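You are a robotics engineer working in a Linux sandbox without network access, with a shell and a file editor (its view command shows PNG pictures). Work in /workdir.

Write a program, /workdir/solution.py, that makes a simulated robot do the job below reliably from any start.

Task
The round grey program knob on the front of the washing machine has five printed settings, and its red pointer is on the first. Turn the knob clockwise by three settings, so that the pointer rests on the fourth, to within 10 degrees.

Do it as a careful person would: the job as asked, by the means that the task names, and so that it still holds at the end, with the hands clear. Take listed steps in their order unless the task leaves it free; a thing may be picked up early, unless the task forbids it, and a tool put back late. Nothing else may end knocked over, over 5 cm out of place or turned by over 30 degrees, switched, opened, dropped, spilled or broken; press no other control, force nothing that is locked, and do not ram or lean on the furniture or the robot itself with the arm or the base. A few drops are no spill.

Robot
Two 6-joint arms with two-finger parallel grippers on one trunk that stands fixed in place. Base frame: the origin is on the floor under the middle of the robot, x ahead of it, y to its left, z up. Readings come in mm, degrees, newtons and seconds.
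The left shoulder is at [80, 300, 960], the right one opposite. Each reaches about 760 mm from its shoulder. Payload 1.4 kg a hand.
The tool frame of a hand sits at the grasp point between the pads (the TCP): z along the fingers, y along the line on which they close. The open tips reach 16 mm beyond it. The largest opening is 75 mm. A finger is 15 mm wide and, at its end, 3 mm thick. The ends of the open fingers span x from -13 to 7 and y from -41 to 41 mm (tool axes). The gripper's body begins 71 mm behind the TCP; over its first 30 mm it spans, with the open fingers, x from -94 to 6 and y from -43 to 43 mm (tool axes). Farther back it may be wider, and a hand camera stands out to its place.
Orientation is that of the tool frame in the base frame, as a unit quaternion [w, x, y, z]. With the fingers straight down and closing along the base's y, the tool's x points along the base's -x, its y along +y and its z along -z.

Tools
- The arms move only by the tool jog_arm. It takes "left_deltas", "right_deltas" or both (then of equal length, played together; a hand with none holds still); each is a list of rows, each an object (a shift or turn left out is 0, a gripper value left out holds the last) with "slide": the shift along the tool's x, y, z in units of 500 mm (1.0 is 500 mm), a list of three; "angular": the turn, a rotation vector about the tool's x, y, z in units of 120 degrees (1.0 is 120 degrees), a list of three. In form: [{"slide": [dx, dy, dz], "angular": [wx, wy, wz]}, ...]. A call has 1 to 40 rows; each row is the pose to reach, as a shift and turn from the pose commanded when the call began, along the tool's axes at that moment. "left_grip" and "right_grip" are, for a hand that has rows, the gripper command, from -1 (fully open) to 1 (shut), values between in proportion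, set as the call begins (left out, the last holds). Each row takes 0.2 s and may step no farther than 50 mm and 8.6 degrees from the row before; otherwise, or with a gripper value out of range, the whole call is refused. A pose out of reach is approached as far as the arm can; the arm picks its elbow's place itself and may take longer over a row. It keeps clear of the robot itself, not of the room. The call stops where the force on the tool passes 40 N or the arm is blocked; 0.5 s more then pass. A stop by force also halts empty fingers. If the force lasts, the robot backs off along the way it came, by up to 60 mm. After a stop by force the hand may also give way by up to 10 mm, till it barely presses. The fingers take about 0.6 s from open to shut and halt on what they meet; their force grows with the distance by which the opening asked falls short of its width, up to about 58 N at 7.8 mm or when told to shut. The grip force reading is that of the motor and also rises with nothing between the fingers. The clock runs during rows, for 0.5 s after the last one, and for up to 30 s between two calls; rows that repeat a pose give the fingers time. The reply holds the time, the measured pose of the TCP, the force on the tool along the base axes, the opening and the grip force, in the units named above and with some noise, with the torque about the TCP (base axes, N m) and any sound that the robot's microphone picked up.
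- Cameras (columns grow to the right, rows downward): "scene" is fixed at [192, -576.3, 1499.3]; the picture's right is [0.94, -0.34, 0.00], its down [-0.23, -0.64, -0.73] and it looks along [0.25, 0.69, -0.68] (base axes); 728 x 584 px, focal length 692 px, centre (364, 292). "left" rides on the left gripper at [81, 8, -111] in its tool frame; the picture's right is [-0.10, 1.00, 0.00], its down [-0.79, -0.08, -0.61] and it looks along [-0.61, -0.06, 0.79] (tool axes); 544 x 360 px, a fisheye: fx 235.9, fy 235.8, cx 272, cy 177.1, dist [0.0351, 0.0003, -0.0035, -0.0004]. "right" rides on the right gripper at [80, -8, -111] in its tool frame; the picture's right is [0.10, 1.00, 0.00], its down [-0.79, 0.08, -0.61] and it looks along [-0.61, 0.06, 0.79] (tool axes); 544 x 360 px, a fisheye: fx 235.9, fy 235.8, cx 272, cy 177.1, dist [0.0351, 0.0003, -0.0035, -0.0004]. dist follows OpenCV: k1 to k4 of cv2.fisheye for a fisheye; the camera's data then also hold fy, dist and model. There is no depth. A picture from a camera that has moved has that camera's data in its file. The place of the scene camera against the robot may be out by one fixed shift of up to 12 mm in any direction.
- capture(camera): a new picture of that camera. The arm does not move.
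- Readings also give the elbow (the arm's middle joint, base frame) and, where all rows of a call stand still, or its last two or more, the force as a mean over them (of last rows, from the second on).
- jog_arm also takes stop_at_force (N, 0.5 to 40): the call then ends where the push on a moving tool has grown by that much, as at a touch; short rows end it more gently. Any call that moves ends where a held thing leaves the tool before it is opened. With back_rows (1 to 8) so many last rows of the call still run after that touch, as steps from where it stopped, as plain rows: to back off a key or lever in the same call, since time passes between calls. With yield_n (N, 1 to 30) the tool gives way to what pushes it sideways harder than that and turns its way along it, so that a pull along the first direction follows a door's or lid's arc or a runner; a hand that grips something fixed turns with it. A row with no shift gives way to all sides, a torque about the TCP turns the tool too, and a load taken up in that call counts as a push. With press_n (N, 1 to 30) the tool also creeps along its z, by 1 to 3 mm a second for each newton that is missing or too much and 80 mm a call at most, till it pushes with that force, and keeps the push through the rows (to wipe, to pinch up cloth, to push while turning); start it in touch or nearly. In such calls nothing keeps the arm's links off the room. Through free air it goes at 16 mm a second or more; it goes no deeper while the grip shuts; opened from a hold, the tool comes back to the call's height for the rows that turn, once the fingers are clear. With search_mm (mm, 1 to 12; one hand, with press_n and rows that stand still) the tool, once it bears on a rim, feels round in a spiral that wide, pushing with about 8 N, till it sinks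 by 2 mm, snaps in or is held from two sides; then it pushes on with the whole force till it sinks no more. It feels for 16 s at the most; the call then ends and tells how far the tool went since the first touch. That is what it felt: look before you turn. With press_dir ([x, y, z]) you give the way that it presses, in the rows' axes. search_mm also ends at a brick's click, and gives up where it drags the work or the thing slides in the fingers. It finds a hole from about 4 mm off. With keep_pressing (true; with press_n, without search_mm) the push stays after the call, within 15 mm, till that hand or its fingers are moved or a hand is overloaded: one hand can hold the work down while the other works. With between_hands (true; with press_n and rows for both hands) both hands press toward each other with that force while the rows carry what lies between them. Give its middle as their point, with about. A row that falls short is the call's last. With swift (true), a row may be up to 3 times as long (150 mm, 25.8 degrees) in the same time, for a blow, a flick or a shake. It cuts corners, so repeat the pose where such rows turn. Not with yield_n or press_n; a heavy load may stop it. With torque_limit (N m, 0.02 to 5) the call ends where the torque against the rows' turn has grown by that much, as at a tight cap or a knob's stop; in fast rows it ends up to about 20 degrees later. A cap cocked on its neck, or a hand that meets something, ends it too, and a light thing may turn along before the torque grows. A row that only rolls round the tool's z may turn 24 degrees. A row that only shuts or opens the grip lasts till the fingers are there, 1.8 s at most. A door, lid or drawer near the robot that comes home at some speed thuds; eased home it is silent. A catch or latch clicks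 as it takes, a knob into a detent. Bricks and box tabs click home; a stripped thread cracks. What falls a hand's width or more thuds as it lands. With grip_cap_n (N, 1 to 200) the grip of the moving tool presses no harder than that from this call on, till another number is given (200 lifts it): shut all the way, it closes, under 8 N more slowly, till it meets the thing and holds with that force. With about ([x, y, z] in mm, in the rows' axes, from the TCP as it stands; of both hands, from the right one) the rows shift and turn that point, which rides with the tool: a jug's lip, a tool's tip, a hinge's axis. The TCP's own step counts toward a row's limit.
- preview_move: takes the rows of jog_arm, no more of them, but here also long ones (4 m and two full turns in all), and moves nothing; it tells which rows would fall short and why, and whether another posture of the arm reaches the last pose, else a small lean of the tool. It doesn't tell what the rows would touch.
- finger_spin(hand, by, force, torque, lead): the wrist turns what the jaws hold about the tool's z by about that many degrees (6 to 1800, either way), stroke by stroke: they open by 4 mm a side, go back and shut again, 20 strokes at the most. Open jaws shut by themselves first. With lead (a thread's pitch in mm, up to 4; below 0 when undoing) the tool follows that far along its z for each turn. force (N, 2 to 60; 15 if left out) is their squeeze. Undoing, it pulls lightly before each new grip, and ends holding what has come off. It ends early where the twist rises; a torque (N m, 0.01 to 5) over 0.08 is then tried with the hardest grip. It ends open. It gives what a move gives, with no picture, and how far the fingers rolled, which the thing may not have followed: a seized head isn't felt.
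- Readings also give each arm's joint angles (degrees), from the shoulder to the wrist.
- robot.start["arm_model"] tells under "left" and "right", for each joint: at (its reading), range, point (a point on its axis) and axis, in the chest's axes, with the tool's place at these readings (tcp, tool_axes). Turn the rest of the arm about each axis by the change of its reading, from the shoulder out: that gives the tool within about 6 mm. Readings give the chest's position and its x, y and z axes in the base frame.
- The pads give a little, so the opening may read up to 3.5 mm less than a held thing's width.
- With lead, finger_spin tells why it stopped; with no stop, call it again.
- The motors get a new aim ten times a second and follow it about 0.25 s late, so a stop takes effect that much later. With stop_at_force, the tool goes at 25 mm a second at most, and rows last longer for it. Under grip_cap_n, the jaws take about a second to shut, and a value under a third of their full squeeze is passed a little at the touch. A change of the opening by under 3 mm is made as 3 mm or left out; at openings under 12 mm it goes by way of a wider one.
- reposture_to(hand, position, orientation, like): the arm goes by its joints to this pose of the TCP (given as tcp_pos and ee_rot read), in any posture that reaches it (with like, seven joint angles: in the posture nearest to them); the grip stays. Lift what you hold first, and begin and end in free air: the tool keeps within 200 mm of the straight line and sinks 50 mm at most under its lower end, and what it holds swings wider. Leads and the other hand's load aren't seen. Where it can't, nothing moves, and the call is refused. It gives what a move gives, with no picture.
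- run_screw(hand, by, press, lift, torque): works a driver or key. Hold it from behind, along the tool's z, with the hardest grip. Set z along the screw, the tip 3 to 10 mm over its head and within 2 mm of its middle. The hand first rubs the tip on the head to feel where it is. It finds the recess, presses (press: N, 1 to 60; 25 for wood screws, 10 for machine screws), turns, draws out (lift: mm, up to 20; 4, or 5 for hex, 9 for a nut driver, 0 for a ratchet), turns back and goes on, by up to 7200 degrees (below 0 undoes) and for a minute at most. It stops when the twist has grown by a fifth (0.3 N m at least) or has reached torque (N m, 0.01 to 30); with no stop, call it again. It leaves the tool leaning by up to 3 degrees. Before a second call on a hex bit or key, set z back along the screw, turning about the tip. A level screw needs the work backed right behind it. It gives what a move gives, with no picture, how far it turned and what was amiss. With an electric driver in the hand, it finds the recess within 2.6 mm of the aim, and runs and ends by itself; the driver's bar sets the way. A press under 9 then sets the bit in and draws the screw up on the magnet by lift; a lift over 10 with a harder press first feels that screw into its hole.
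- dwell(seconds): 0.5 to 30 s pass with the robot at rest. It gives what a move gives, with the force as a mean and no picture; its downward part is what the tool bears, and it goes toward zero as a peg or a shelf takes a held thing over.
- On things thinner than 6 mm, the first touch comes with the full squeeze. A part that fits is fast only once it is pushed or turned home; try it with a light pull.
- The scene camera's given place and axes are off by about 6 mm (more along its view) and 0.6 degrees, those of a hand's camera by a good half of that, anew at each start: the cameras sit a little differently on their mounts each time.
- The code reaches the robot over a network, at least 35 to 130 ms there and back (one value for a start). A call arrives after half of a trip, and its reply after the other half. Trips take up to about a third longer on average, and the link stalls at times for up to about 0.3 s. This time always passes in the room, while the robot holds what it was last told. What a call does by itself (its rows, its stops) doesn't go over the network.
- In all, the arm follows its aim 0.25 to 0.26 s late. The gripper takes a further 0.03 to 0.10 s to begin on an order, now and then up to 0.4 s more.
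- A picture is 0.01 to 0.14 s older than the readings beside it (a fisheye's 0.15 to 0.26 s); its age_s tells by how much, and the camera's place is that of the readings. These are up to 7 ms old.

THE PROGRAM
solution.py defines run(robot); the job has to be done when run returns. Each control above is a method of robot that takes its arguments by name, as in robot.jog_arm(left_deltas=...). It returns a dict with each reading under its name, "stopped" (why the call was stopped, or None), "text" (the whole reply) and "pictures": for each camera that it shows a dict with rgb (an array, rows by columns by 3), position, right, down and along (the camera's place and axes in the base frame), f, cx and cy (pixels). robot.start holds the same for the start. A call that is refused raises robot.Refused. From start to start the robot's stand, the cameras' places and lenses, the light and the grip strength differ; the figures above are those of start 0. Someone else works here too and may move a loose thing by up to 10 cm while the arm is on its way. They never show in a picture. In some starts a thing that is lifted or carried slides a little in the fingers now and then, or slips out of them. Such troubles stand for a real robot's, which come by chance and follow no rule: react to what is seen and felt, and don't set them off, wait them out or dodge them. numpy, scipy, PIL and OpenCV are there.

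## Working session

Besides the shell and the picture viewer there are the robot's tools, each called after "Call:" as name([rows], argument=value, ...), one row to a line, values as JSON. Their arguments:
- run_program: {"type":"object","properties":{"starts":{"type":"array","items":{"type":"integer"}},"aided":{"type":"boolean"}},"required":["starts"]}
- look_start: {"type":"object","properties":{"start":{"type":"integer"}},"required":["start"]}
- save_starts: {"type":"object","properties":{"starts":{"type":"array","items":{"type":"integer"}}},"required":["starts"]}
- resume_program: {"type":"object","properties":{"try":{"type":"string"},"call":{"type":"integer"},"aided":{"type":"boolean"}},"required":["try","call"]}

Start 0 reads:
time: 0.0
left_tcp_pos: [495.7, 303.7, 1036.2]
left_ee_rot: [0.247, -0.001, 0.969, 0.004]
left_force: [0.0, 0.1, -1.7]
left_ft_torque: [-0.01, 0.04, 0.01]
left_opening: 75.0
left_finger_force: 0.0
left_joint angles: [-0.3, 21.0, 0.0, 68.6, 61.7, 90.4, -0.3]
left_elbow: [174.0, 301.1, 1207.0]
right_tcp_pos: [397.2, -303.6, 884.4]
right_ee_rot: [0.0, 0.0, 1.0, -0.004]
right_force: [-0.2, 0.3, -0.4]
right_ft_torque: [0.0, -0.02, -0.04]
right_opening: 75.0
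right_finger_force: 0.1
right_joint angles: [-0.3, 26.8, 0.0, 93.3, 59.9, 90.5, -0.3]
right_elbow: [199.0, -300.9, 1195.9]
chest position: [-0.1, -0.0, 960.1]
chest axes: [[1.0, 0.0, 0.0], [0.0, 1.0, 0.0], [0.0, 0.0, 1.0]]
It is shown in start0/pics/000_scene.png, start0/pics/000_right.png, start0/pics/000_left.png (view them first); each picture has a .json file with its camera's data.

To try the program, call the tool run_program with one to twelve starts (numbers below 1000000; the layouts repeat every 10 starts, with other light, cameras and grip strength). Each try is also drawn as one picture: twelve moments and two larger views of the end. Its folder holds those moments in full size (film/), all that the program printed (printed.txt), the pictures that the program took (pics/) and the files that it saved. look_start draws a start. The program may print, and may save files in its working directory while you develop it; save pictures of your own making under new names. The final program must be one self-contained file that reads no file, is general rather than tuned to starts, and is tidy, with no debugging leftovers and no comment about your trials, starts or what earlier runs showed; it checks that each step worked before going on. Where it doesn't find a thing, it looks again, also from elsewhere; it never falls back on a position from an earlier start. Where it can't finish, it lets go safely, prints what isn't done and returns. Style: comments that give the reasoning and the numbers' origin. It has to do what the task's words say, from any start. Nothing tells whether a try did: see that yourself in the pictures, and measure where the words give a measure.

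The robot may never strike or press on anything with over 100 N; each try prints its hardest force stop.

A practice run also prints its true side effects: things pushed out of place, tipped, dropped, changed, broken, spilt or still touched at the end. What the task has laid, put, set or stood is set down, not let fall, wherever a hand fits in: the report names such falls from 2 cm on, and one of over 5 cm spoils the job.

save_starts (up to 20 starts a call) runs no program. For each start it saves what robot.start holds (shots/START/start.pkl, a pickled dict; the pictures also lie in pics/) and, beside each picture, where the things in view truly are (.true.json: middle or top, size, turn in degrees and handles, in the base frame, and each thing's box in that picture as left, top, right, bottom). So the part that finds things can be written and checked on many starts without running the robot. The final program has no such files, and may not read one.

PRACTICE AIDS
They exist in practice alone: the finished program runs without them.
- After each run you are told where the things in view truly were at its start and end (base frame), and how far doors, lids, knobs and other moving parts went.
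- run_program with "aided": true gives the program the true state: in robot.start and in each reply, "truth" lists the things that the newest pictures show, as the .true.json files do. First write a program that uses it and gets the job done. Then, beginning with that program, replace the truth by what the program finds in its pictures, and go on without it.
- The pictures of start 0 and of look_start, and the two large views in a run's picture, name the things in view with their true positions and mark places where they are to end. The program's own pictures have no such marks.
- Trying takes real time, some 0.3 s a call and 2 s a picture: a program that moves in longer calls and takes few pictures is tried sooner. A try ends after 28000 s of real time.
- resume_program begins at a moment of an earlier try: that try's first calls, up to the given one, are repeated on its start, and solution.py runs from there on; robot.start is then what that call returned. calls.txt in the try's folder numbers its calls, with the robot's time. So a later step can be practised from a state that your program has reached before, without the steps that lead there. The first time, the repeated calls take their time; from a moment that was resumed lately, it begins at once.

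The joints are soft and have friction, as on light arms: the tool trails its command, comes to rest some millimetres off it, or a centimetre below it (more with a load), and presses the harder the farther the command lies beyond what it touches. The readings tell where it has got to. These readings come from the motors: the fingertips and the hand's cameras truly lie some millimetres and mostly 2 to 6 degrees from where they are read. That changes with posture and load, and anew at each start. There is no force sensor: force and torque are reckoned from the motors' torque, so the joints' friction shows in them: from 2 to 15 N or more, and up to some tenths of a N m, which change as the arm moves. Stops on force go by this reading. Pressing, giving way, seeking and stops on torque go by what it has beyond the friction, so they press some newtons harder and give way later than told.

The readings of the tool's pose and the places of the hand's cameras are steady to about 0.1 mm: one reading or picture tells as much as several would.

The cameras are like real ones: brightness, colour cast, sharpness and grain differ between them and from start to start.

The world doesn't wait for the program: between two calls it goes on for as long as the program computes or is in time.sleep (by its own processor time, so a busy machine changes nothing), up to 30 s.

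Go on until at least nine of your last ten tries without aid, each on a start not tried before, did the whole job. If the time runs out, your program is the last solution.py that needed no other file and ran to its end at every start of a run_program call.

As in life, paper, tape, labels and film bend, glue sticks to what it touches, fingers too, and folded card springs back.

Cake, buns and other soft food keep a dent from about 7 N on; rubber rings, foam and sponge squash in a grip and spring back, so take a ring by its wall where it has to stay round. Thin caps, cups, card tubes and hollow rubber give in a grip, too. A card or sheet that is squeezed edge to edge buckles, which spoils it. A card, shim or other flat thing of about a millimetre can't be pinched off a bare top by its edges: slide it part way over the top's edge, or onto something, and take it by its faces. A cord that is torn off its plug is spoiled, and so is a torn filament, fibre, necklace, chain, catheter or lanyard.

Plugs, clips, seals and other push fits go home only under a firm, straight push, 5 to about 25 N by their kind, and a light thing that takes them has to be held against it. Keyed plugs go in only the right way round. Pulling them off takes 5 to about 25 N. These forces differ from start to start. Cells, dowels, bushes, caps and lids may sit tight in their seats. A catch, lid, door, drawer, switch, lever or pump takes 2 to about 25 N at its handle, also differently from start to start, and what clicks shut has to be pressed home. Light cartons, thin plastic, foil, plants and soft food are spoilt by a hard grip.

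```bash
cd /workdir; ls -laR . | head -50; cat start0/pics/*.json; python3 -c "import cv2,scipy,numpy;print(cv2.__version__,scipy.__version__,numpy.__version__)"; nproc
```

```text
.:
total 16
drwxr-xr-x  4 agent agent 4096 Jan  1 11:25 .
drwxr-xr-x 22 root  root  4096 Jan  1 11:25 ..
drwxr-xr-x  2 agent agent 4096 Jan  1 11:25 pics
drwxr-xr-x  3 agent agent 4096 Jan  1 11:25 start0

./pics:
total 8
drwxr-xr-x 2 agent agent 4096 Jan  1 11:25 .
drwxr-xr-x 4 agent agent 4096 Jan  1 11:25 ..

./start0:
total 12
drwxr-xr-x 3 agent agent 4096 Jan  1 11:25 .
drwxr-xr-x 4 agent agent 4096 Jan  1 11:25 ..
drwxr-xr-x 2 agent agent 4096 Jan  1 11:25 pics

./start0/pics:
total 1200
drwxr-xr-x 2 agent agent   4096 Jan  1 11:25 .
drwxr-xr-x 3 agent agent   4096 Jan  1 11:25 ..
-rw-r--r-- 1 agent agent    272 Jan  1  1970 000_left.json
-rw-r--r-- 1 agent agent 262609 Jan  1  1970 000_left.png
-rw-r--r-- 1 agent agent    273 Jan  1  1970 000_right.json
-rw-r--r-- 1 agent agent 336958 Jan  1  1970 000_right.png
-rw-r--r-- 1 agent agent    197 Jan  1  1970 000_scene.json
-rw-r--r-- 1 agent agent 598571 Jan  1  1970 000_scene.png
{"position": [370.8, 310.9, 1094.8], "right": [0.0815, 0.9952, 0.0539], "down": [0.3974, -0.082, 0.9139], "along": [0.914, -0.0531, -0.4023], "f": 235.9, "cx": 272.0, "cy": 177.1, "fy": 235.8, "dist": [0.0351, 0.0003, -0.0035, -0.0004], "model": "fisheye", "age_s": 0.213}{"position": [316.8, -310.8, 995.8], "right": [-0.0975, 0.9952, -0.0086], "down": [0.7867, 0.0823, 0.6118], "along": [0.6095, 0.0529, -0.791], "f": 235.9, "cx": 272.0, "cy": 177.1, "fy": 235.8, "dist": [0.0351, 0.0003, -0.0035, -0.0004], "model": "fisheye", "age_s": 0.225}{"position": [192.0, -576.3, 1499.3], "right": [0.9418, -0.3363, 0.0], "down": [-0.2292, -0.6419, -0.7317], "along": [0.2461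, 0.6891, -0.6816], "f": 691.7, "cx": 364.0, "cy": 292.0, "age_s": 0.104}4.12.0 1.16.1 2.3.5
2
```

View /workdir/start0/pics/000_scene.png

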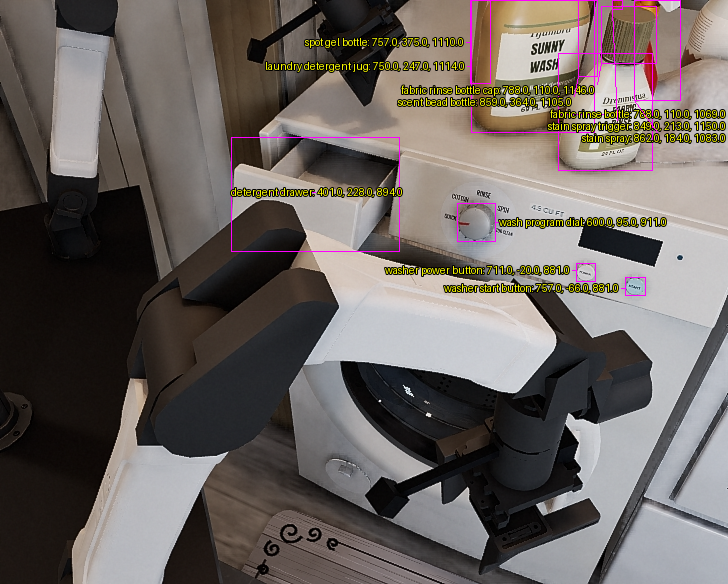

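View /workdir/start0/pics/000_right.png

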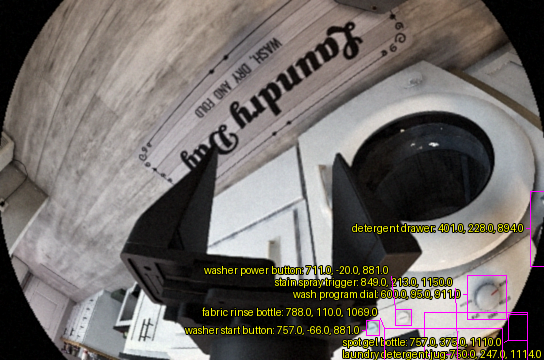

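View /workdir/start0/pics/000_left.png

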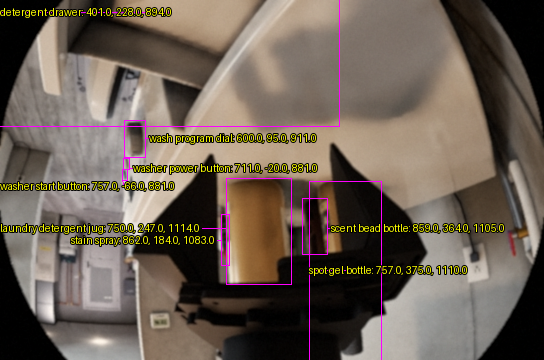

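Call:
save_starts(starts=[0,1,2,3,4,5,6,7,8,9,10,11,12,13,14,15,16,17,18,19])

```text
shots/0: start.pkl, pics/000_scene.true.json, pics/000_right.true.json, pics/000_left.true.json
shots/1: start.pkl, pics/000_scene.true.json, pics/000_right.true.json, pics/000_left.true.json
shots/2: start.pkl, pics/000_scene.true.json, pics/000_right.true.json, pics/000_left.true.json
shots/3: start.pkl, pics/000_scene.true.json, pics/000_right.true.json, pics/000_left.true.json
shots/4: start.pkl, pics/000_scene.true.json, pics/000_right.true.json, pics/000_left.true.json
shots/5: start.pkl, pics/000_scene.true.json, pics/000_right.true.json, pics/000_left.true.json
shots/6: start.pkl, pics/000_scene.true.json, pics/000_right.true.json, pics/000_left.true.json
shots/7: start.pkl, pics/000_scene.true.json, pics/000_right.true.json, pics/000_left.true.json
shots/8: start.pkl, pics/000_scene.true.json, pics/000_right.true.json, pics/000_left.true.json
shots/9: start.pkl, pics/000_scene.true.json, pics/000_right.true.json, pics/000_left.true.json
shots/10: start.pkl, pics/000_scene.true.json, pics/000_right.true.json, pics/000_left.true.json
shots/11: start.pkl, pics/000_scene.true.json, pics/000_right.true.json, pics/000_left.true.json
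shots/12: start.pkl, pics/000_scene.true.json, pics/000_right.true.json, pics/000_left.true.json
shots/13: start.pkl, pics/000_scene.true.json, pics/000_right.true.json, pics/000_left.true.json
shots/14: start.pkl, pics/000_scene.true.json, pics/000_right.true.json, pics/000_left.true.json
shots/15: start.pkl, pics/000_scene.true.json, pics/000_right.true.json, pics/000_left.true.json
shots/16: start.pkl, pics/000_scene.true.json, pics/000_right.true.json, pics/000_left.true.json
shots/17: start.pkl, pics/000_scene.true.json, pics/000_right.true.json, pics/000_left.true.json
shots/18: start.pkl, pics/000_scene.true.json, pics/000_right.true.json, pics/000_left.true.json
shots/19: start.pkl, pics/000_scene.true.json, pics/000_right.true.json, pics/000_left.true.json
```

```bash
cd /workdir; ls shots/0 shots/0/pics; cat shots/0/pics/000_scene.true.json; python3 -c "
import pickle,pprint
s=pickle.load(open('shots/0/start.pkl','rb'))
for k,v in s.items():
    if k=='pictures':
        for c,p in v.items(): print(c,{a:(b.shape if a=='rgb' else b) for a,b in p.items()})
    else: print(k,':',v)
"
python3 -c "
import json
for i in range(20):
    t=json.load(open(f'shots/{i}/pics/000_scene.true.json'))
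    print(i,[x for x in (t if isinstance(t,list) else t.get('things',t)) if 'dial' in str(x)])
"
```

```text
shots/0:
pics
start.pkl

shots/0/pics:
000_left.json
000_left.png
000_left.true.json
000_right.json
000_right.png
000_right.true.json
000_scene.json
000_scene.png
000_scene.true.json
{"time_s": 0.0, "things": [{"name": "wash program dial", "centre": [600.0, 95.0, 911.0], "handles": [[598.0, 93.0, 912.0]], "moves": "turns", "axis": [0.67, 0.67, -0.31], "pivot": [607.0, 103.0, 908.0], "now": -0.0, "shut_open": [0.0, 200.0], "box": [457, 203, 495, 241]}, {"name": "detergent drawer", "centre": [401.0, 228.0, 894.0], "handles": [[324.0, 151.0, 880.0]], "moves": "slides", "axis": [-0.71, -0.71, 0.0], "now": 125.0, "shut_open": [0.0, 170.0], "box": [231, 137, 399, 251]}, {"name": "laundry detergent jug", "centre": [750.0, 247.0, 1114.0], "size": [163.0, 88.0, 288.0], "yaw": -3.0, "tilt": 0, "foot_top_z": [970.0, 1258.0], "box": [471, 0, 594, 132]}, {"name": "spot gel bottle", "centre": [757.0, 375.0, 1110.0], "size": [66.0, 46.0, 280.0], "yaw": -5.0, "tilt": 0, "foot_top_z": [970.0, 1250.0], "box": [470, 0, 490, 83]}, {"name": "fabric rinse bottle", "centre": [788.0, 110.0, 1069.0], "size": [108.0, 67.0, 198.0], "yaw": -3.0, "tilt": 0, "foot_top_z": [970.0, 1168.0], "box": [558, 53, 652, 170]}, {"name": "fabric rinse bottle cap", "centre": [788.0, 110.0, 1146.0], "size": [54.0, 54.0, 50.0], "yaw": -3.0, "tilt": 0, "foot_top_z": [1121.0, 1171.0], "box": [601, 6, 656, 63]}, {"name": "scent bead bottle", "centre": [859.0, 364.0, 1105.0], "size": [104.0, 83.0, 270.0], "yaw": -5.0, "tilt": 0, "foot_top_z": [970.0, 1240.0], "box": [578, 0, 597, 76]}, {"name": "stain spray trigger", "centre": [849.0, 213.0, 1150.0], "handles": [[846.0, 219.0, 1145.0]], "moves": "turns", "axis":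 [-0.91, -0.42, 0.0], "pivot": [851.0, 209.0, 1173.0], "now": -0.0, "shut_open": [0.0, 20.0], "box": [612, 0, 622, 9]}, {"name": "stain spray", "centre": [862.0, 184.0, 1083.0], "size": [99.0, 52.0, 225.0], "yaw": -65.0, "tilt": 1, "foot_top_z": [970.0, 1196.0], "box": [634, 0, 680, 100]}, {"name": "washer power button", "centre": [711.0, -20.0, 881.0], "handles": [[709.0, -22.0, 882.0]], "moves": "slides", "axis": [0.67, 0.67, -0.31], "now": -0.0, "shut_open": [0.0, 4.0], "box": [576, 263, 595, 281]}, {"name": "washer start button", "centre": [757.0, -66.0, 881.0], "handles": [[755.0, -68.0, 882.0]], "moves": "slides", "axis": [0.67, 0.67, -0.31], "now": -0.0, "shut_open": [0.0, 4.0], "box": [625, 277, 645, 295]}]}stopped : None
text : time: 0.0
left_tcp_pos: [495.7, 303.7, 1036.2]
left_ee_rot: [0.247, -0.001, 0.969, 0.004]
left_force: [0.0, 0.1, -1.7]
left_ft_torque: [-0.01, 0.04, 0.01]
left_opening: 75.0
left_finger_force: 0.0
left_joint angles: [-0.3, 21.0, 0.0, 68.6, 61.7, 90.4, -0.3]
left_elbow: [174.0, 301.1, 1207.0]
right_tcp_pos: [397.2, -303.6, 884.4]
right_ee_rot: [0.0, 0.0, 1.0, -0.004]
right_force: [-0.2, 0.3, -0.4]
right_ft_torque: [0.0, -0.02, -0.04]
right_opening: 75.0
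right_finger_force: 0.1
right_joint angles: [-0.3, 26.8, 0.0, 93.3, 59.9, 90.5, -0.3]
right_elbow: [199.0, -300.9, 1195.9]
chest position: [-0.1, -0.0, 960.1]
chest axes: [[1.0, 0.0, 0.0], [0.0, 1.0, 0.0], [0.0, 0.0, 1.0]]
time : 0.0
left_tcp_pos : [495.7, 303.7, 1036.2]
left_ee_rot : [0.247, -0.001, 0.969, 0.004]
left_force : [0.0, 0.1, -1.7]
left_ft_torque : [-0.01, 0.04, 0.01]
left_opening : 75.0
left_finger_force : 0.0
left_joint angles : [-0.3, 21.0, 0.0, 68.6, 61.7, 90.4, -0.3]
left_elbow : [174.0, 301.1, 1207.0]
right_tcp_pos : [397.2, -303.6, 884.4]
right_ee_rot : [0.0, 0.0, 1.0, -0.004]
right_force : [-0.2, 0.3, -0.4]
right_ft_torque : [0.0, -0.02, -0.04]
right_opening : 75.0
right_finger_force : 0.1
right_joint angles : [-0.3, 26.8, 0.0, 93.3, 59.9, 90.5, -0.3]
right_elbow : [199.0, -300.9, 1195.9]
chest position : [-0.1, -0.0, 960.1]
chest axes : [[1.0, 0.0, 0.0], [0.0, 1.0, 0.0], [0.0, 0.0, 1.0]]
scene {'position': array([ 192. , -576.3, 1499.3]), 'right': array([ 0.9418, -0.3363,  0.    ]), 'down': array([-0.2292, -0.6419, -0.7317]), 'along': array([ 0.2461,  0.6891, -0.6816]), 'f': 691.7, 'cx': 364.0, 'cy': 292.0, 'age_s': 0.104, 'rgb': (584, 728, 3)}
right {'position': array([ 316.8, -310.8,  995.8]), 'right': array([-0.0975,  0.9952, -0.0086]), 'down': array([0.7867, 0.0823, 0.6118]), 'along': array([ 0.6095,  0.0529, -0.791 ]), 'f': 235.9, 'cx': 272.0, 'cy': 177.1, 'fy': 235.8, 'dist': array([ 0.0351,  0.0003, -0.0035, -0.0004]), 'model': 'fisheye', 'age_s': 0.225, 'rgb': (360, 544, 3)}
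left {'position': array([ 370.8,  310.9, 1094.8]), 'right': array([0.0815, 0.9952, 0.0539]), 'down': array([ 0.3974, -0.082 ,  0.9139]), 'along': array([ 0.914 , -0.0531, -0.4023]), 'f': 235.9, 'cx': 272.0, 'cy': 177.1, 'fy': 235.8, 'dist': array([ 0.0351,  0.0003, -0.0035, -0.0004]), 'model': 'fisheye', 'age_s': 0.213, 'rgb': (360, 544, 3)}
arm_model : {'left': {'at': [-0.32, 20.97, 0.0, 68.64, 61.74, 90.37, -0.27], 'range': [[-148.0, 173.0], [-88.0, 118.0], [0.0, 0.0], [2.0, 175.0], [-88.0, 88.0], [2.0, 178.0], [-118.0, 118.0]], 'point': [[60.0, 300.0, -40.9], [80.0, 300.1, 0.0], [80.0, 300.1, 0.0], [174.5, 300.6, 246.5], [419.1, 302.0, 308.2], [489.2, 302.4, 262.2], [471.5, 302.5, 212.3]], 'axis': [[0.0, 0.0, -1.0], [-0.0056, 1.0, 0.0], [0.0, 0.0, 0.0], [-0.0056, 1.0, 0.0], [-0.0056, 1.0, 0.0], [0.8776, 0.0049, 0.4794], [-0.4794, -0.0092, 0.8776]], 'slides': [False, False, False, False, False, False, False], 'tcp': [495.7, 303.7, 76.2], 'tool_axes': [[-0.8776, -0.0002, -0.4794], [-0.0046, 1.0, 0.008], [0.4794, 0.0092, -0.8776]]}, 'right': {'at': [-0.29, 26.79, 0.0, 93.3, 59.89, 90.47, -0.33], 'range': [[-148.0, 173.0], [-88.0, 118.0], [0.0, 0.0], [2.0, 175.0], [-88.0, 88.0], [2.0, 178.0], [-118.0, 118.0]], 'point': [[60.0, -300.0, -40.9], [80.0, -300.1, 0.0], [80.0, -300.1, 0.0], [199.0, -300.7, 235.7], [441.0, -301.9, 164.8], [480.6, -302.1, 90.8], [441.1, -302.2, 55.5]], 'axis': [[0.0, 0.0, 1.0], [0.0051, 1.0, 0.0], [0.0, 0.0, 0.0], [0.0051, 1.0, 0.0], [0.0051, 1.0, 0.0], [-1.0, 0.0051, -0.0005], [0.0004, -0.0082, -1.0]], 'slides': [False, False, False, False, False, False, False], 'tcp': [397.1, -303.3, -75.5], 'tool_axes': [[-1.0, -0.0006, -0.0004], [-0.0006, 1.0, -0.0082], [0.0004, -0.0082, -1.0]]}}
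0 [{'name': 'wash program dial', 'centre': [600.0, 95.0, 911.0], 'handles': [[598.0, 93.0, 912.0]], 'moves': 'turns', 'axis': [0.67, 0.67, -0.31], 'pivot': [607.0, 103.0, 908.0], 'now': -0.0, 'shut_open': [0.0, 200.0], 'box': [457, 203, 495, 241]}]
1 [{'name': 'wash program dial', 'centre': [671.0, 95.0, 911.0], 'handles': [[669.0, 93.0, 912.0]], 'moves': 'turns', 'axis': [0.67, 0.67, -0.31], 'pivot': [678.0, 103.0, 908.0], 'now': -0.0, 'shut_open': [0.0, 200.0], 'box': [222, 210, 245, 241]}]
2 [{'name': 'wash program dial', 'centre': [635.0, 60.0, 911.0], 'handles': [[633.0, 58.0, 912.0]], 'moves': 'turns', 'axis': [0.67, 0.67, -0.31], 'pivot': [643.0, 67.0, 908.0], 'now': -0.0, 'shut_open': [0.0, 200.0], 'box': [251, 218, 274, 249]}]
3 [{'name': 'wash program dial', 'centre': [600.0, 95.0, 911.0], 'handles': [[598.0, 93.0, 912.0]], 'moves': 'turns', 'axis': [0.67, 0.67, -0.31], 'pivot': [607.0, 103.0, 908.0], 'now': -0.0, 'shut_open': [0.0, 200.0], 'box': [240, 474, 294, 507]}]
4 [{'name': 'wash program dial', 'centre': [671.0, 95.0, 911.0], 'handles': [[669.0, 93.0, 912.0]], 'moves': 'turns', 'axis': [0.67, 0.67, -0.31], 'pivot': [678.0, 103.0, 908.0], 'now': -0.0, 'shut_open': [0.0, 200.0], 'box': [206, 226, 232, 261]}]
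5 [{'name': 'wash program dial', 'centre': [635.0, 60.0, 911.0], 'handles': [[633.0, 58.0, 912.0]], 'moves': 'turns', 'axis': [0.67, 0.67, -0.31], 'pivot': [643.0, 67.0, 908.0], 'now': -0.0, 'shut_open': [0.0, 200.0], 'box': [224, 203, 249, 237]}]
6 [{'name': 'wash program dial', 'centre': [600.0, 95.0, 911.0], 'handles': [[598.0, 93.0, 912.0]], 'moves': 'turns', 'axis': [0.67, 0.67, -0.31], 'pivot': [607.0, 103.0, 908.0], 'now': -0.0, 'shut_open': [0.0, 200.0], 'box': [376, 479, 428, 526]}]
7 [{'name': 'wash program dial', 'centre': [671.0, 95.0, 911.0], 'handles': [[669.0, 93.0, 912.0]], 'moves': 'turns', 'axis': [0.67, 0.67, -0.31], 'pivot': [678.0, 103.0, 908.0], 'now': -0.0, 'shut_open': [0.0, 200.0], 'box': [206, 195, 232, 229]}]
8 [{'name': 'wash program dial', 'centre': [635.0, 60.0, 911.0], 'handles': [[633.0, 58.0, 912.0]], 'moves': 'turns', 'axis': [0.67, 0.67, -0.31], 'pivot': [643.0, 67.0, 908.0], 'now': -0.0, 'shut_open': [0.0, 200.0], 'box': [231, 224, 257, 258]}]
9 [{'name': 'wash program dial', 'centre': [600.0, 95.0, 911.0], 'handles': [[598.0, 93.0, 912.0]], 'moves': 'turns', 'axis': [0.67, 0.67, -0.31], 'pivot': [607.0, 103.0, 908.0], 'now': -0.0, 'shut_open': [0.0, 200.0], 'box': [221, 488, 277, 520]}]
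10 [{'name': 'wash program dial', 'centre': [600.0, 95.0, 911.0], 'handles': [[598.0, 93.0, 912.0]], 'moves': 'turns', 'axis': [0.67, 0.67, -0.31], 'pivot': [607.0, 103.0, 908.0], 'now': -0.0, 'shut_open': [0.0, 200.0], 'box': [398, 427, 436, 481]}]
11 [{'name': 'wash program dial', 'centre': [671.0, 95.0, 911.0], 'handles': [[669.0, 93.0, 912.0]], 'moves': 'turns', 'axis': [0.67, 0.67, -0.31], 'pivot': [678.0, 103.0, 908.0], 'now': -0.0, 'shut_open': [0.0, 200.0], 'box': [462, 196, 499, 234]}]
12 [{'name': 'wash program dial', 'centre': [635.0, 60.0, 911.0], 'handles': [[633.0, 58.0, 912.0]], 'moves': 'turns', 'axis': [0.67, 0.67, -0.31], 'pivot': [643.0, 67.0, 908.0], 'now': -0.0, 'shut_open': [0.0, 200.0], 'box': [476, 209, 517, 249]}]
13 [{'name': 'wash program dial', 'centre': [600.0, 95.0, 911.0], 'handles': [[598.0, 93.0, 912.0]], 'moves': 'turns', 'axis': [0.67, 0.67, -0.31], 'pivot': [607.0, 103.0, 908.0], 'now': -0.0, 'shut_open': [0.0, 200.0], 'box': [358, 223, 389, 255]}]
14 [{'name': 'wash program dial', 'centre': [671.0, 95.0, 911.0], 'handles': [[669.0, 93.0, 912.0]], 'moves': 'turns', 'axis': [0.67, 0.67, -0.31], 'pivot': [678.0, 103.0, 908.0], 'now': -0.0, 'shut_open': [0.0, 200.0], 'box': [460, 181, 491, 211]}]
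15 [{'name': 'wash program dial', 'centre': [635.0, 60.0, 911.0], 'handles': [[633.0, 58.0, 912.0]], 'moves': 'turns', 'axis': [0.67, 0.67, -0.31], 'pivot': [643.0, 67.0, 908.0], 'now': -0.0, 'shut_open': [0.0, 200.0], 'box': [494, 183, 534, 222]}]
16 [{'name': 'wash program dial', 'centre': [600.0, 95.0, 911.0], 'handles': [[598.0, 93.0, 912.0]], 'moves': 'turns', 'axis': [0.67, 0.67, -0.31], 'pivot': [607.0, 103.0, 908.0], 'now': -0.0, 'shut_open': [0.0, 200.0], 'box': [421, 438, 459, 492]}]
17 [{'name': 'wash program dial', 'centre': [671.0, 95.0, 911.0], 'handles': [[669.0, 93.0, 912.0]], 'moves': 'turns', 'axis': [0.67, 0.67, -0.31], 'pivot': [678.0, 103.0, 908.0], 'now': -0.0, 'shut_open': [0.0, 200.0], 'box': [222, 212, 248, 246]}]
18 [{'name': 'wash program dial', 'centre': [635.0, 60.0, 911.0], 'handles': [[633.0, 58.0, 912.0]], 'moves': 'turns', 'axis': [0.67, 0.67, -0.31], 'pivot': [643.0, 67.0, 908.0], 'now': -0.0, 'shut_open': [0.0, 200.0], 'box': [224, 202, 250, 236]}]
19 [{'name': 'wash program dial', 'centre': [600.0, 95.0, 911.0], 'handles': [[598.0, 93.0, 912.0]], 'moves': 'turns', 'axis': [0.67, 0.67, -0.31], 'pivot': [607.0, 103.0, 908.0], 'now': -0.0, 'shut_open': [0.0, 200.0], 'box': [532, 398, 573, 454]}]
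```

```bash
cd /workdir; mkdir -p dev; python3 -c "
import pickle,numpy as np
from PIL import Image
for g in range(0,20,4):
    ims=[pickle.load(open(f'shots/{i}/start.pkl','rb'))['pictures']['scene']['rgb'] for i in range(g,g+4)]
    Image.fromarray(np.vstack([np.hstack(ims[:2]),np.hstack(ims[2:])])).save(f'dev/sc{g}.png')
"
```

```text
(no output)
```

View /workdir/dev/sc0.png

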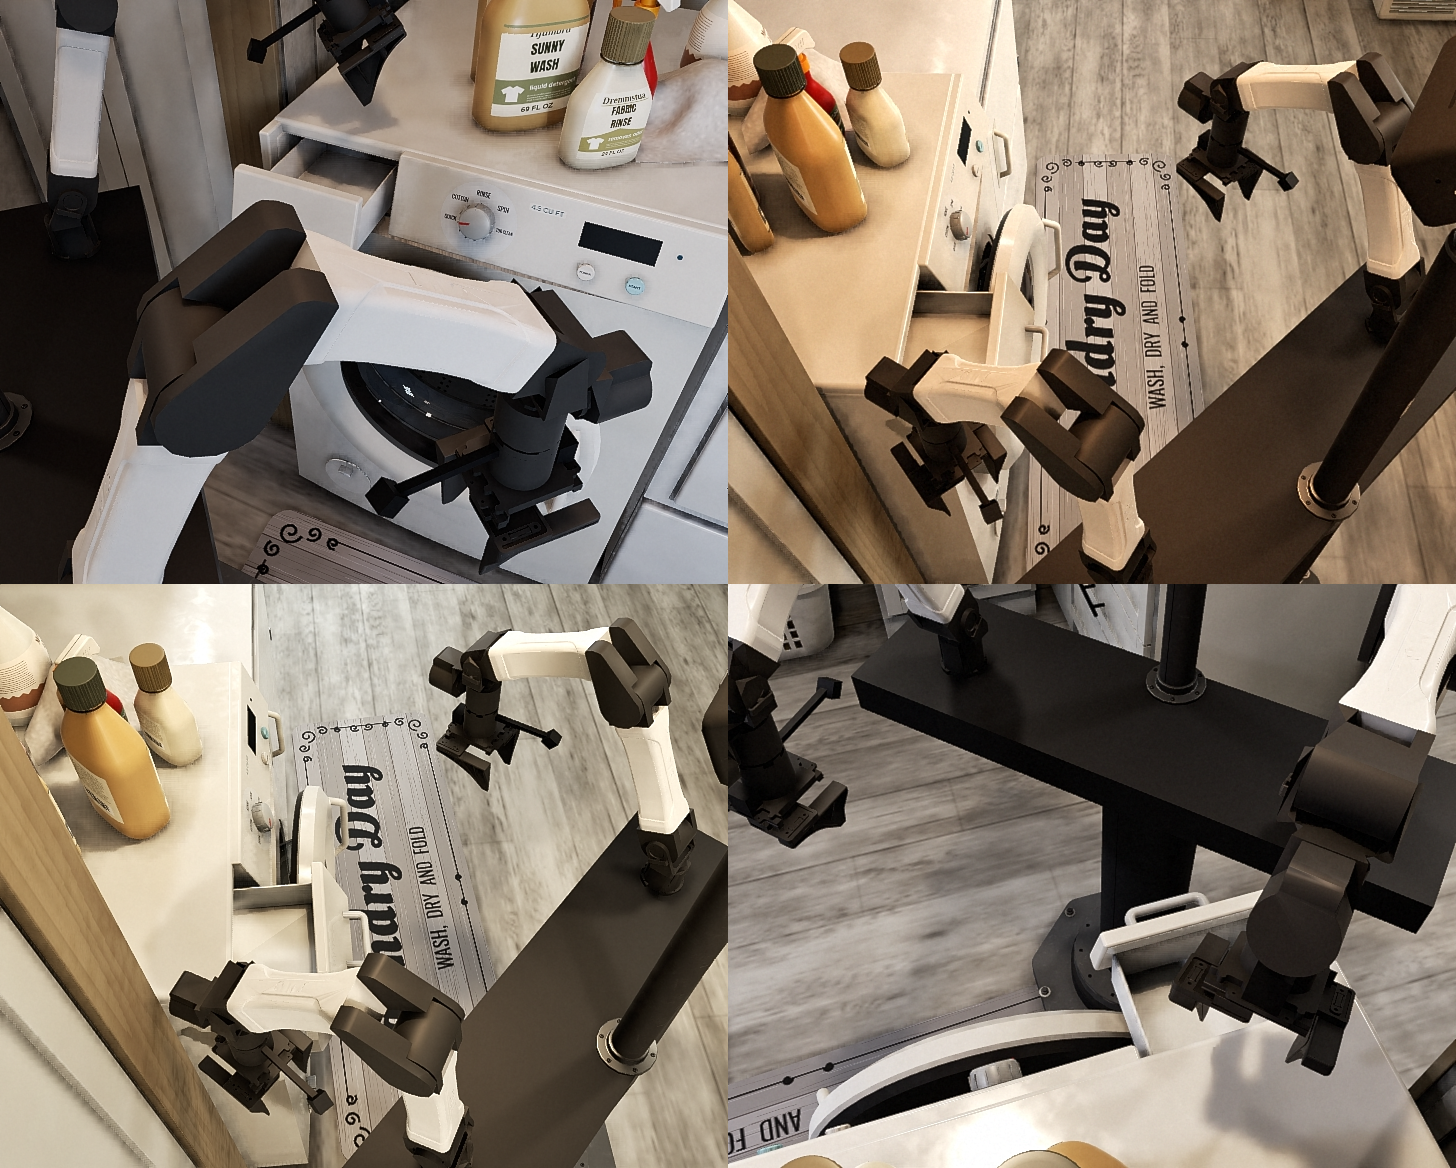

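View /workdir/dev/sc4.png

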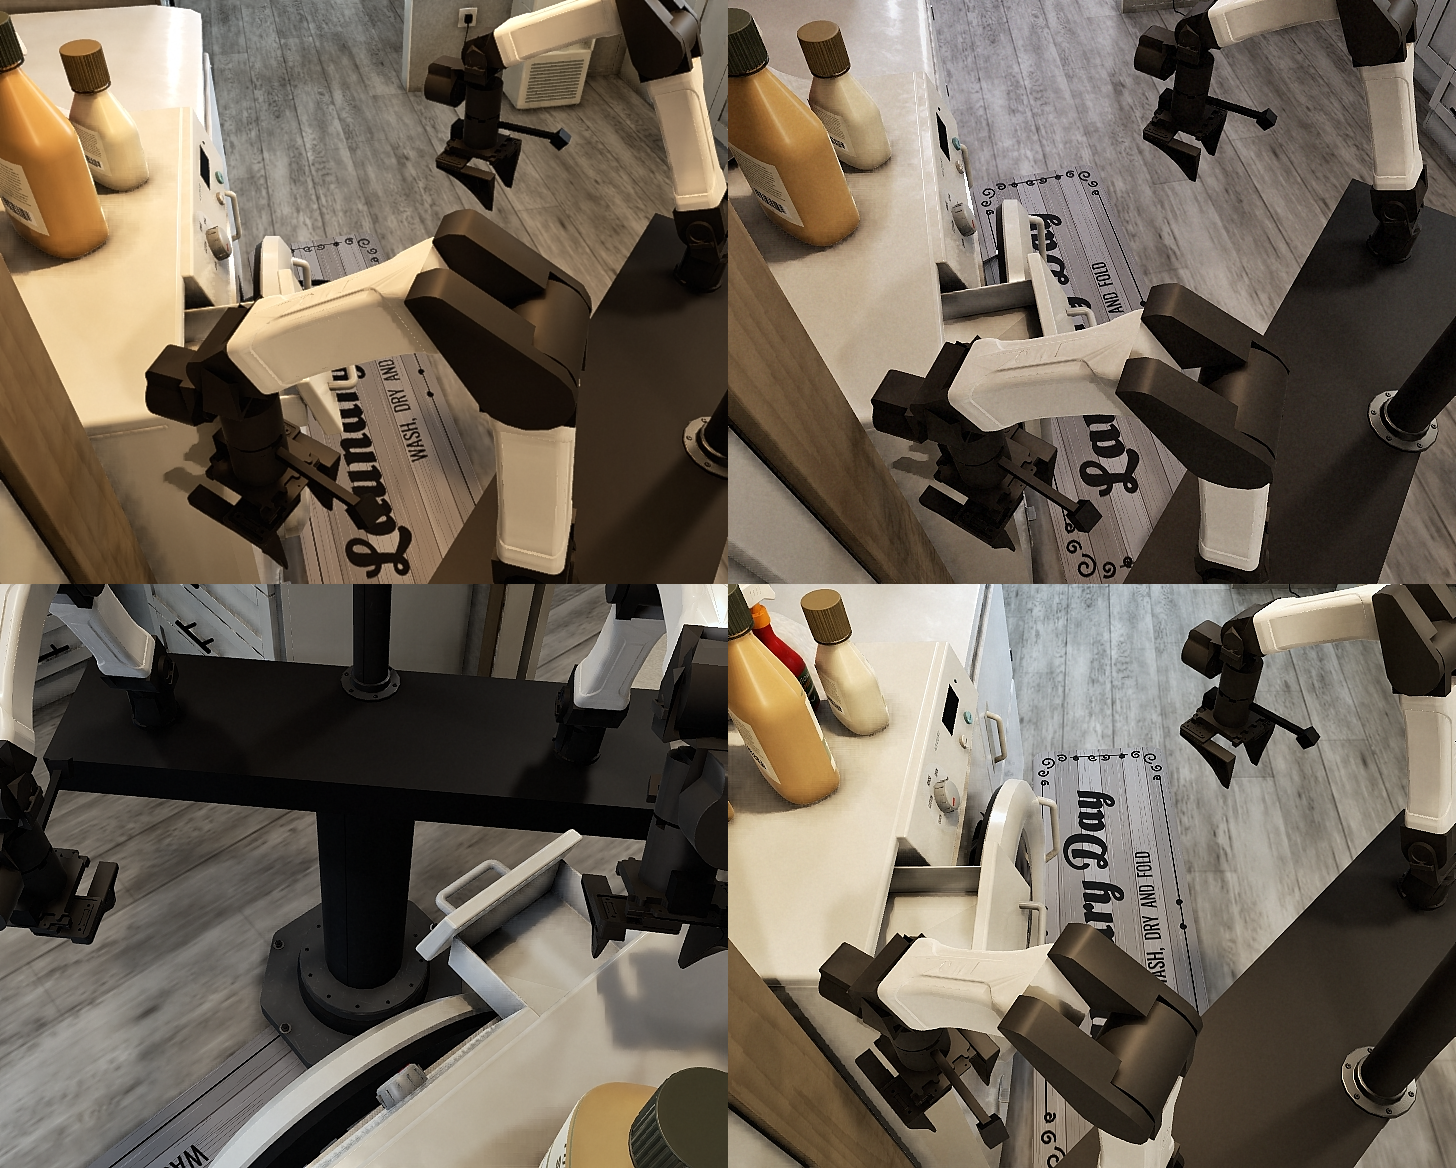

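View /workdir/dev/sc8.png

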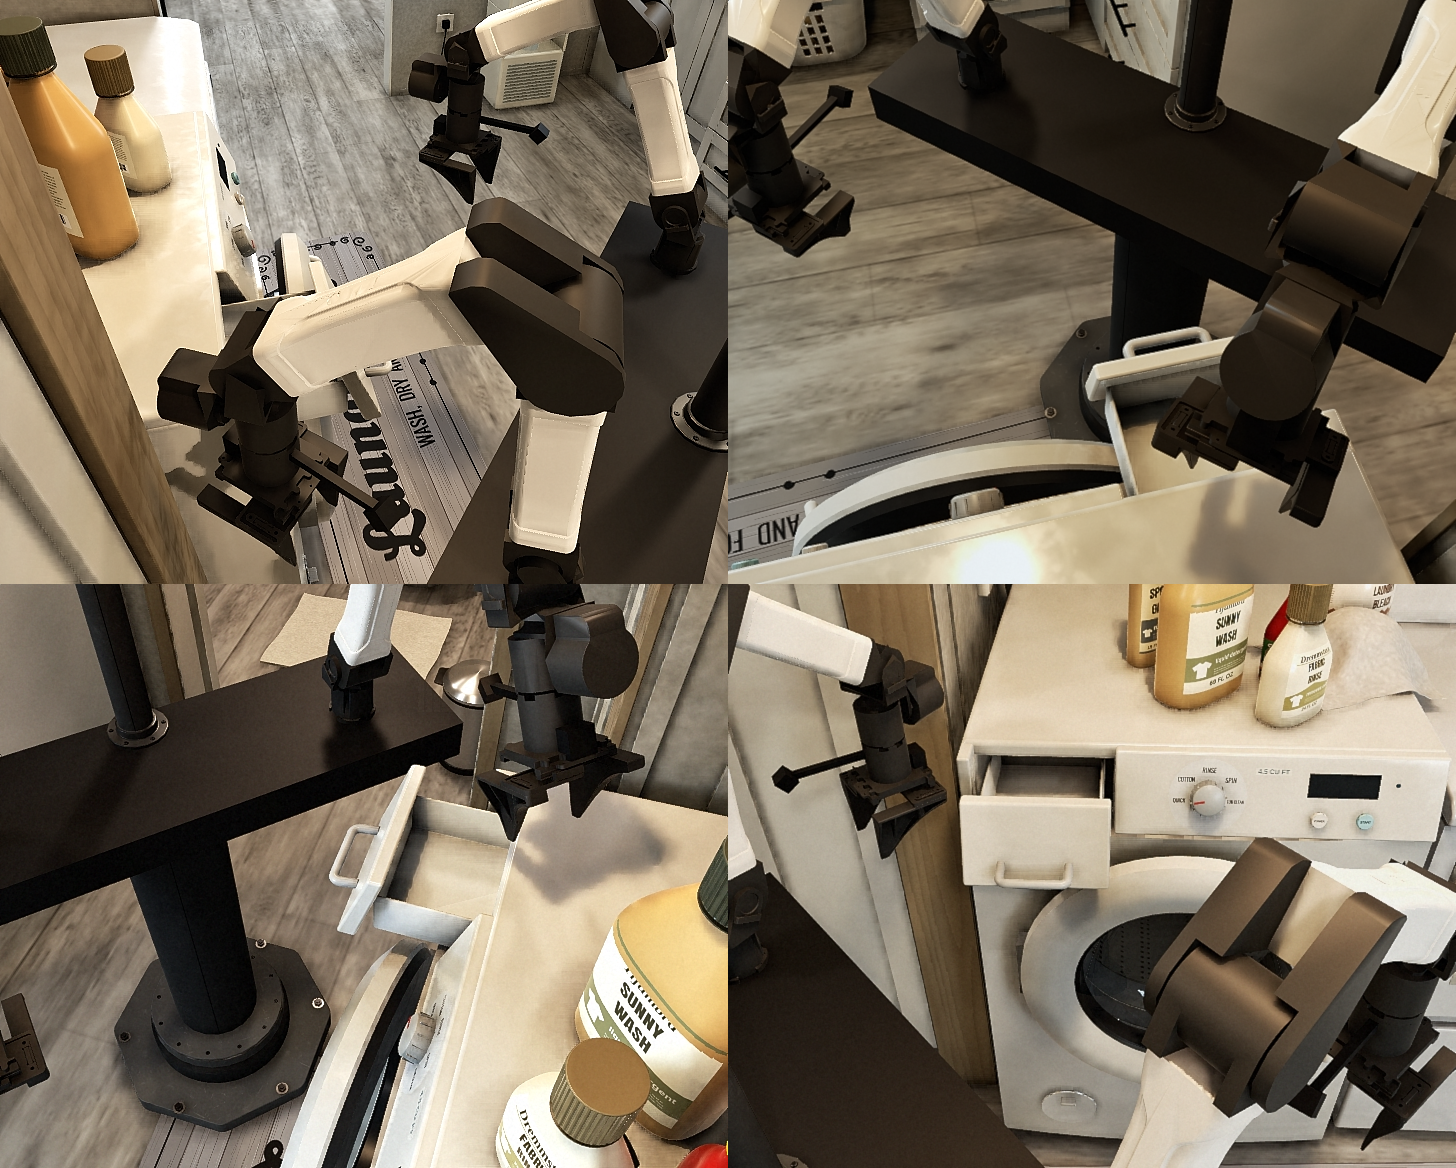

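```bash
cd /workdir; python3 -c "
import pickle,json,numpy as np
for i in range(20):
    s=pickle.load(open(f'shots/{i}/start.pkl','rb'))
    p=s['pictures']['scene']
    t=json.load(open(f'shots/{i}/pics/000_scene.true.json'))['things']
    d=[x for x in t if 'drawer' in x['name']]
    print(i,s['left_tcp_pos'],s['left_ee_rot'],s['right_tcp_pos'],s['right_ee_rot'],s['chest position'],p['position'],p['along'],p['f'],p['rgb'].shape,[(x['centre'],x['now']) for x in d])
"
```

```text
0 [495.7, 303.7, 1036.2] [0.247, -0.001, 0.969, 0.004] [397.2, -303.6, 884.4] [0.0, 0.0, 1.0, -0.004] [-0.1, -0.0, 960.1] [ 192.  -576.3 1499.3] [ 0.2461  0.6891 -0.6816] 691.7 (584, 728, 3) [([401.0, 228.0, 894.0], 125.0)]
1 [292.6, 377.7, 884.4] [0.001, 0.004, 1.0, 0.002] [396.9, -302.9, 884.1] [-0.001, 0.0, 1.0, -0.003] [-0.0, -0.0, 960.0] [-148.1  555.8 1980.2] [ 0.4212 -0.4026 -0.8127] 802.3 (584, 728, 3) [([472.0, 228.0, 894.0], 125.0)]
2 [292.4, 378.1, 884.6] [0.001, 0.004, 1.0, 0.004] [399.2, -299.8, 884.3] [0.004, -0.004, 1.0, -0.004] [-0.1, -0.0, 960.0] [ -57.3  582.7 1988.9] [ 0.35   -0.4211 -0.8367] 802.3 (584, 728, 3) [([437.0, 192.0, 894.0], 125.0)]
3 [496.3, 299.0, 1037.0] [0.249, 0.004, 0.969, 0.003] [396.6, -301.3, 884.3] [-0.001, 0.0, 1.0, 0.002] [-0.0, -0.2, 959.7] [ 793.9  299.1 1665.9] [-0.5026 -0.2645 -0.8231] 802.3 (584, 728, 3) [([401.0, 228.0, 894.0], 125.0)]
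4 [294.2, 379.0, 885.1] [0.005, 0.003, 1.0, 0.005] [398.0, -302.3, 884.2] [0.002, -0.001, 1.0, -0.003] [0.1, 0.1, 959.9] [  47.1  622.  1558.1] [ 0.4156 -0.5964 -0.6867] 674.5 (584, 728, 3) [([472.0, 228.0, 894.0], 125.0)]
5 [291.0, 376.8, 884.7] [-0.002, 0.006, 1.0, 0.001] [397.2, -299.7, 884.4] [0.0, -0.005, 1.0, -0.003] [-0.0, 0.1, 960.0] [ 104.5  549.7 1628.5] [ 0.3359 -0.531  -0.778 ] 641.8 (584, 728, 3) [([437.0, 192.0, 894.0], 125.0)]
6 [496.4, 298.9, 1036.2] [0.248, 0.005, 0.969, 0.004] [397.9, -299.6, 884.6] [0.002, -0.005, 1.0, -0.003] [-0.0, 0.1, 960.0] [ 898.4   84.3 1664.1] [-0.588  -0.062  -0.8065] 802.3 (584, 728, 3) [([401.0, 228.0, 894.0], 125.0)]
7 [289.4, 376.3, 890.6] [-0.007, -0.001, 1.0, 0.001] [395.1, -299.6, 884.5] [-0.004, -0.005, 1.0, -0.003] [0.0, -0.1, 959.7] [  -8.5  447.7 1675.4] [ 0.4323 -0.4299 -0.7926] 680.1 (584, 728, 3) [([472.0, 228.0, 894.0], 125.0)]
8 [291.5, 377.8, 885.3] [-0.001, 0.005, 1.0, 0.003] [397.8, -300.6, 884.4] [0.002, 0.0, 1.0, 0.003] [-0.0, -0.1, 960.0] [  79.9  632.9 1538. ] [ 0.3714 -0.6285 -0.6834] 644.7 (584, 728, 3) [([437.0, 192.0, 894.0], 125.0)]
9 [495.5, 302.8, 1036.2] [0.247, 0.0, 0.969, 0.004] [394.5, -302.3, 884.6] [-0.005, 0.001, 1.0, -0.002] [0.1, -0.0, 959.8] [ 774.   319.9 1668.6] [-0.4779 -0.3013 -0.8251] 802.3 (584, 728, 3) [([401.0, 228.0, 894.0], 125.0)]
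10 [495.6, 298.6, 1035.7] [0.247, 0.004, 0.969, 0.002] [397.0, -303.4, 884.2] [0.0, 0.0, 1.0, -0.004] [0.2, -0.1, 959.9] [ 908.  -132.  1651.7] [-0.5614  0.2881 -0.7758] 802.3 (584, 728, 3) [([401.0, 228.0, 894.0], 125.0)]
11 [292.4, 378.1, 884.9] [0.0, 0.004, 1.0, 0.005] [396.9, -303.2, 884.5] [-0.001, 0.0, 1.0, -0.004] [-0.1, 0.1, 960.1] [ -48.3 -452.5 1543.9] [ 0.5177  0.5534 -0.6525] 770.1 (584, 728, 3) [([472.0, 228.0, 894.0], 125.0)]
12 [293.1, 378.2, 884.8] [0.001, 0.004, 1.0, 0.004] [399.1, -302.4, 884.4] [0.003, -0.001, 1.0, -0.004] [0.0, -0.0, 959.9] [ 266.4 -621.5 1506.5] [ 0.2034  0.7026 -0.6819] 725.9 (584, 728, 3) [([437.0, 192.0, 894.0], 125.0)]
13 [496.2, 299.2, 1037.2] [0.25, 0.003, 0.968, 0.003] [396.7, -301.2, 884.3] [-0.001, 0.0, 1.0, 0.002] [-0.0, -0.0, 960.2] [-118.6 -664.4 1754.3] [ 0.4855  0.5553 -0.6753] 802.3 (584, 728, 3) [([401.0, 228.0, 894.0], 125.0)]
14 [293.8, 378.5, 885.5] [0.004, 0.004, 1.0, 0.005] [398.2, -302.5, 884.3] [0.002, -0.001, 1.0, -0.003] [-0.1, -0.1, 960.0] [ 111.5 -569.8 2004.1] [ 0.2263  0.4616 -0.8577] 802.3 (584, 728, 3) [([472.0, 228.0, 894.0], 125.0)]
15 [290.0, 375.6, 885.2] [-0.004, 0.006, 1.0, -0.003] [397.3, -299.8, 884.4] [0.0, -0.004, 1.0, -0.002] [0.0, -0.1, 960.0] [  90.6 -443.9 1637. ] [ 0.3246  0.5233 -0.7879] 762.2 (584, 728, 3) [([437.0, 192.0, 894.0], 125.0)]
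16 [496.3, 299.2, 1036.3] [0.249, 0.005, 0.969, 0.004] [397.9, -299.4, 884.4] [0.002, -0.005, 1.0, -0.003] [-0.1, -0.1, 960.1] [ 974.5 -203.2 1569.8] [-0.6392  0.3678 -0.6754] 802.3 (584, 728, 3) [([401.0, 228.0, 894.0], 125.0)]
17 [289.1, 377.3, 888.4] [-0.007, 0.005, 1.0, 0.003] [393.4, -299.5, 884.5] [-0.008, -0.005, 1.0, -0.003] [-0.1, 0.1, 960.0] [  62.5  567.3 1629.3] [ 0.3829 -0.5272 -0.7585] 663.9 (584, 728, 3) [([472.0, 228.0, 894.0], 125.0)]
18 [292.6, 375.4, 884.5] [0.001, 0.005, 1.0, -0.003] [397.9, -299.1, 884.2] [0.002, -0.004, 1.0, -0.003] [0.1, 0.0, 960.0] [  -5.3  453.6 1647.9] [ 0.434  -0.45   -0.7805] 664.8 (584, 728, 3) [([437.0, 192.0, 894.0], 125.0)]
19 [495.7, 303.1, 1036.6] [0.248, 0.0, 0.969, 0.004] [396.1, -302.4, 884.3] [-0.003, 0.001, 1.0, -0.001] [0.1, 0.1, 960.0] [1022.5 -338.  1437.5] [-0.7431  0.4109 -0.5282] 802.3 (584, 728, 3) [([401.0, 228.0, 894.0], 125.0)]
```

```bash
cd /workdir; python3 -c "
import pickle,json,numpy as np,cv2
from PIL import Image
o=[]
for i in (0,11,12,13,14,15):
    s=pickle.load(open(f'shots/{i}/start.pkl','rb'))
    t=json.load(open(f'shots/{i}/pics/000_scene.true.json'))['things']
    b=[x for x in t if 'dial' in x['name']][0]['box']
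    cx,cy=(b[0]+b[2])//2,(b[1]+b[3])//2
    o.append(cv2.resize(s['pictures']['scene']['rgb'][cy-50:cy+50,cx-50:cx+50],None,fx=4,fy=4,interpolation=cv2.INTER_CUBIC))
Image.fromarray(np.vstack([np.hstack(o[:3]),np.hstack(o[3:])])).save('dev/a.png')
o=[pickle.load(open(f'shots/{i}/start.pkl','rb'))['pictures']['right']['rgb'][::-1,::-1] for i in range(6)]
Image.fromarray(np.vstack([np.hstack(o[:2]),np.hstack(o[2:4]),np.hstack(o[4:])])).save('dev/b.png')
"
```

```text
(no output)
```

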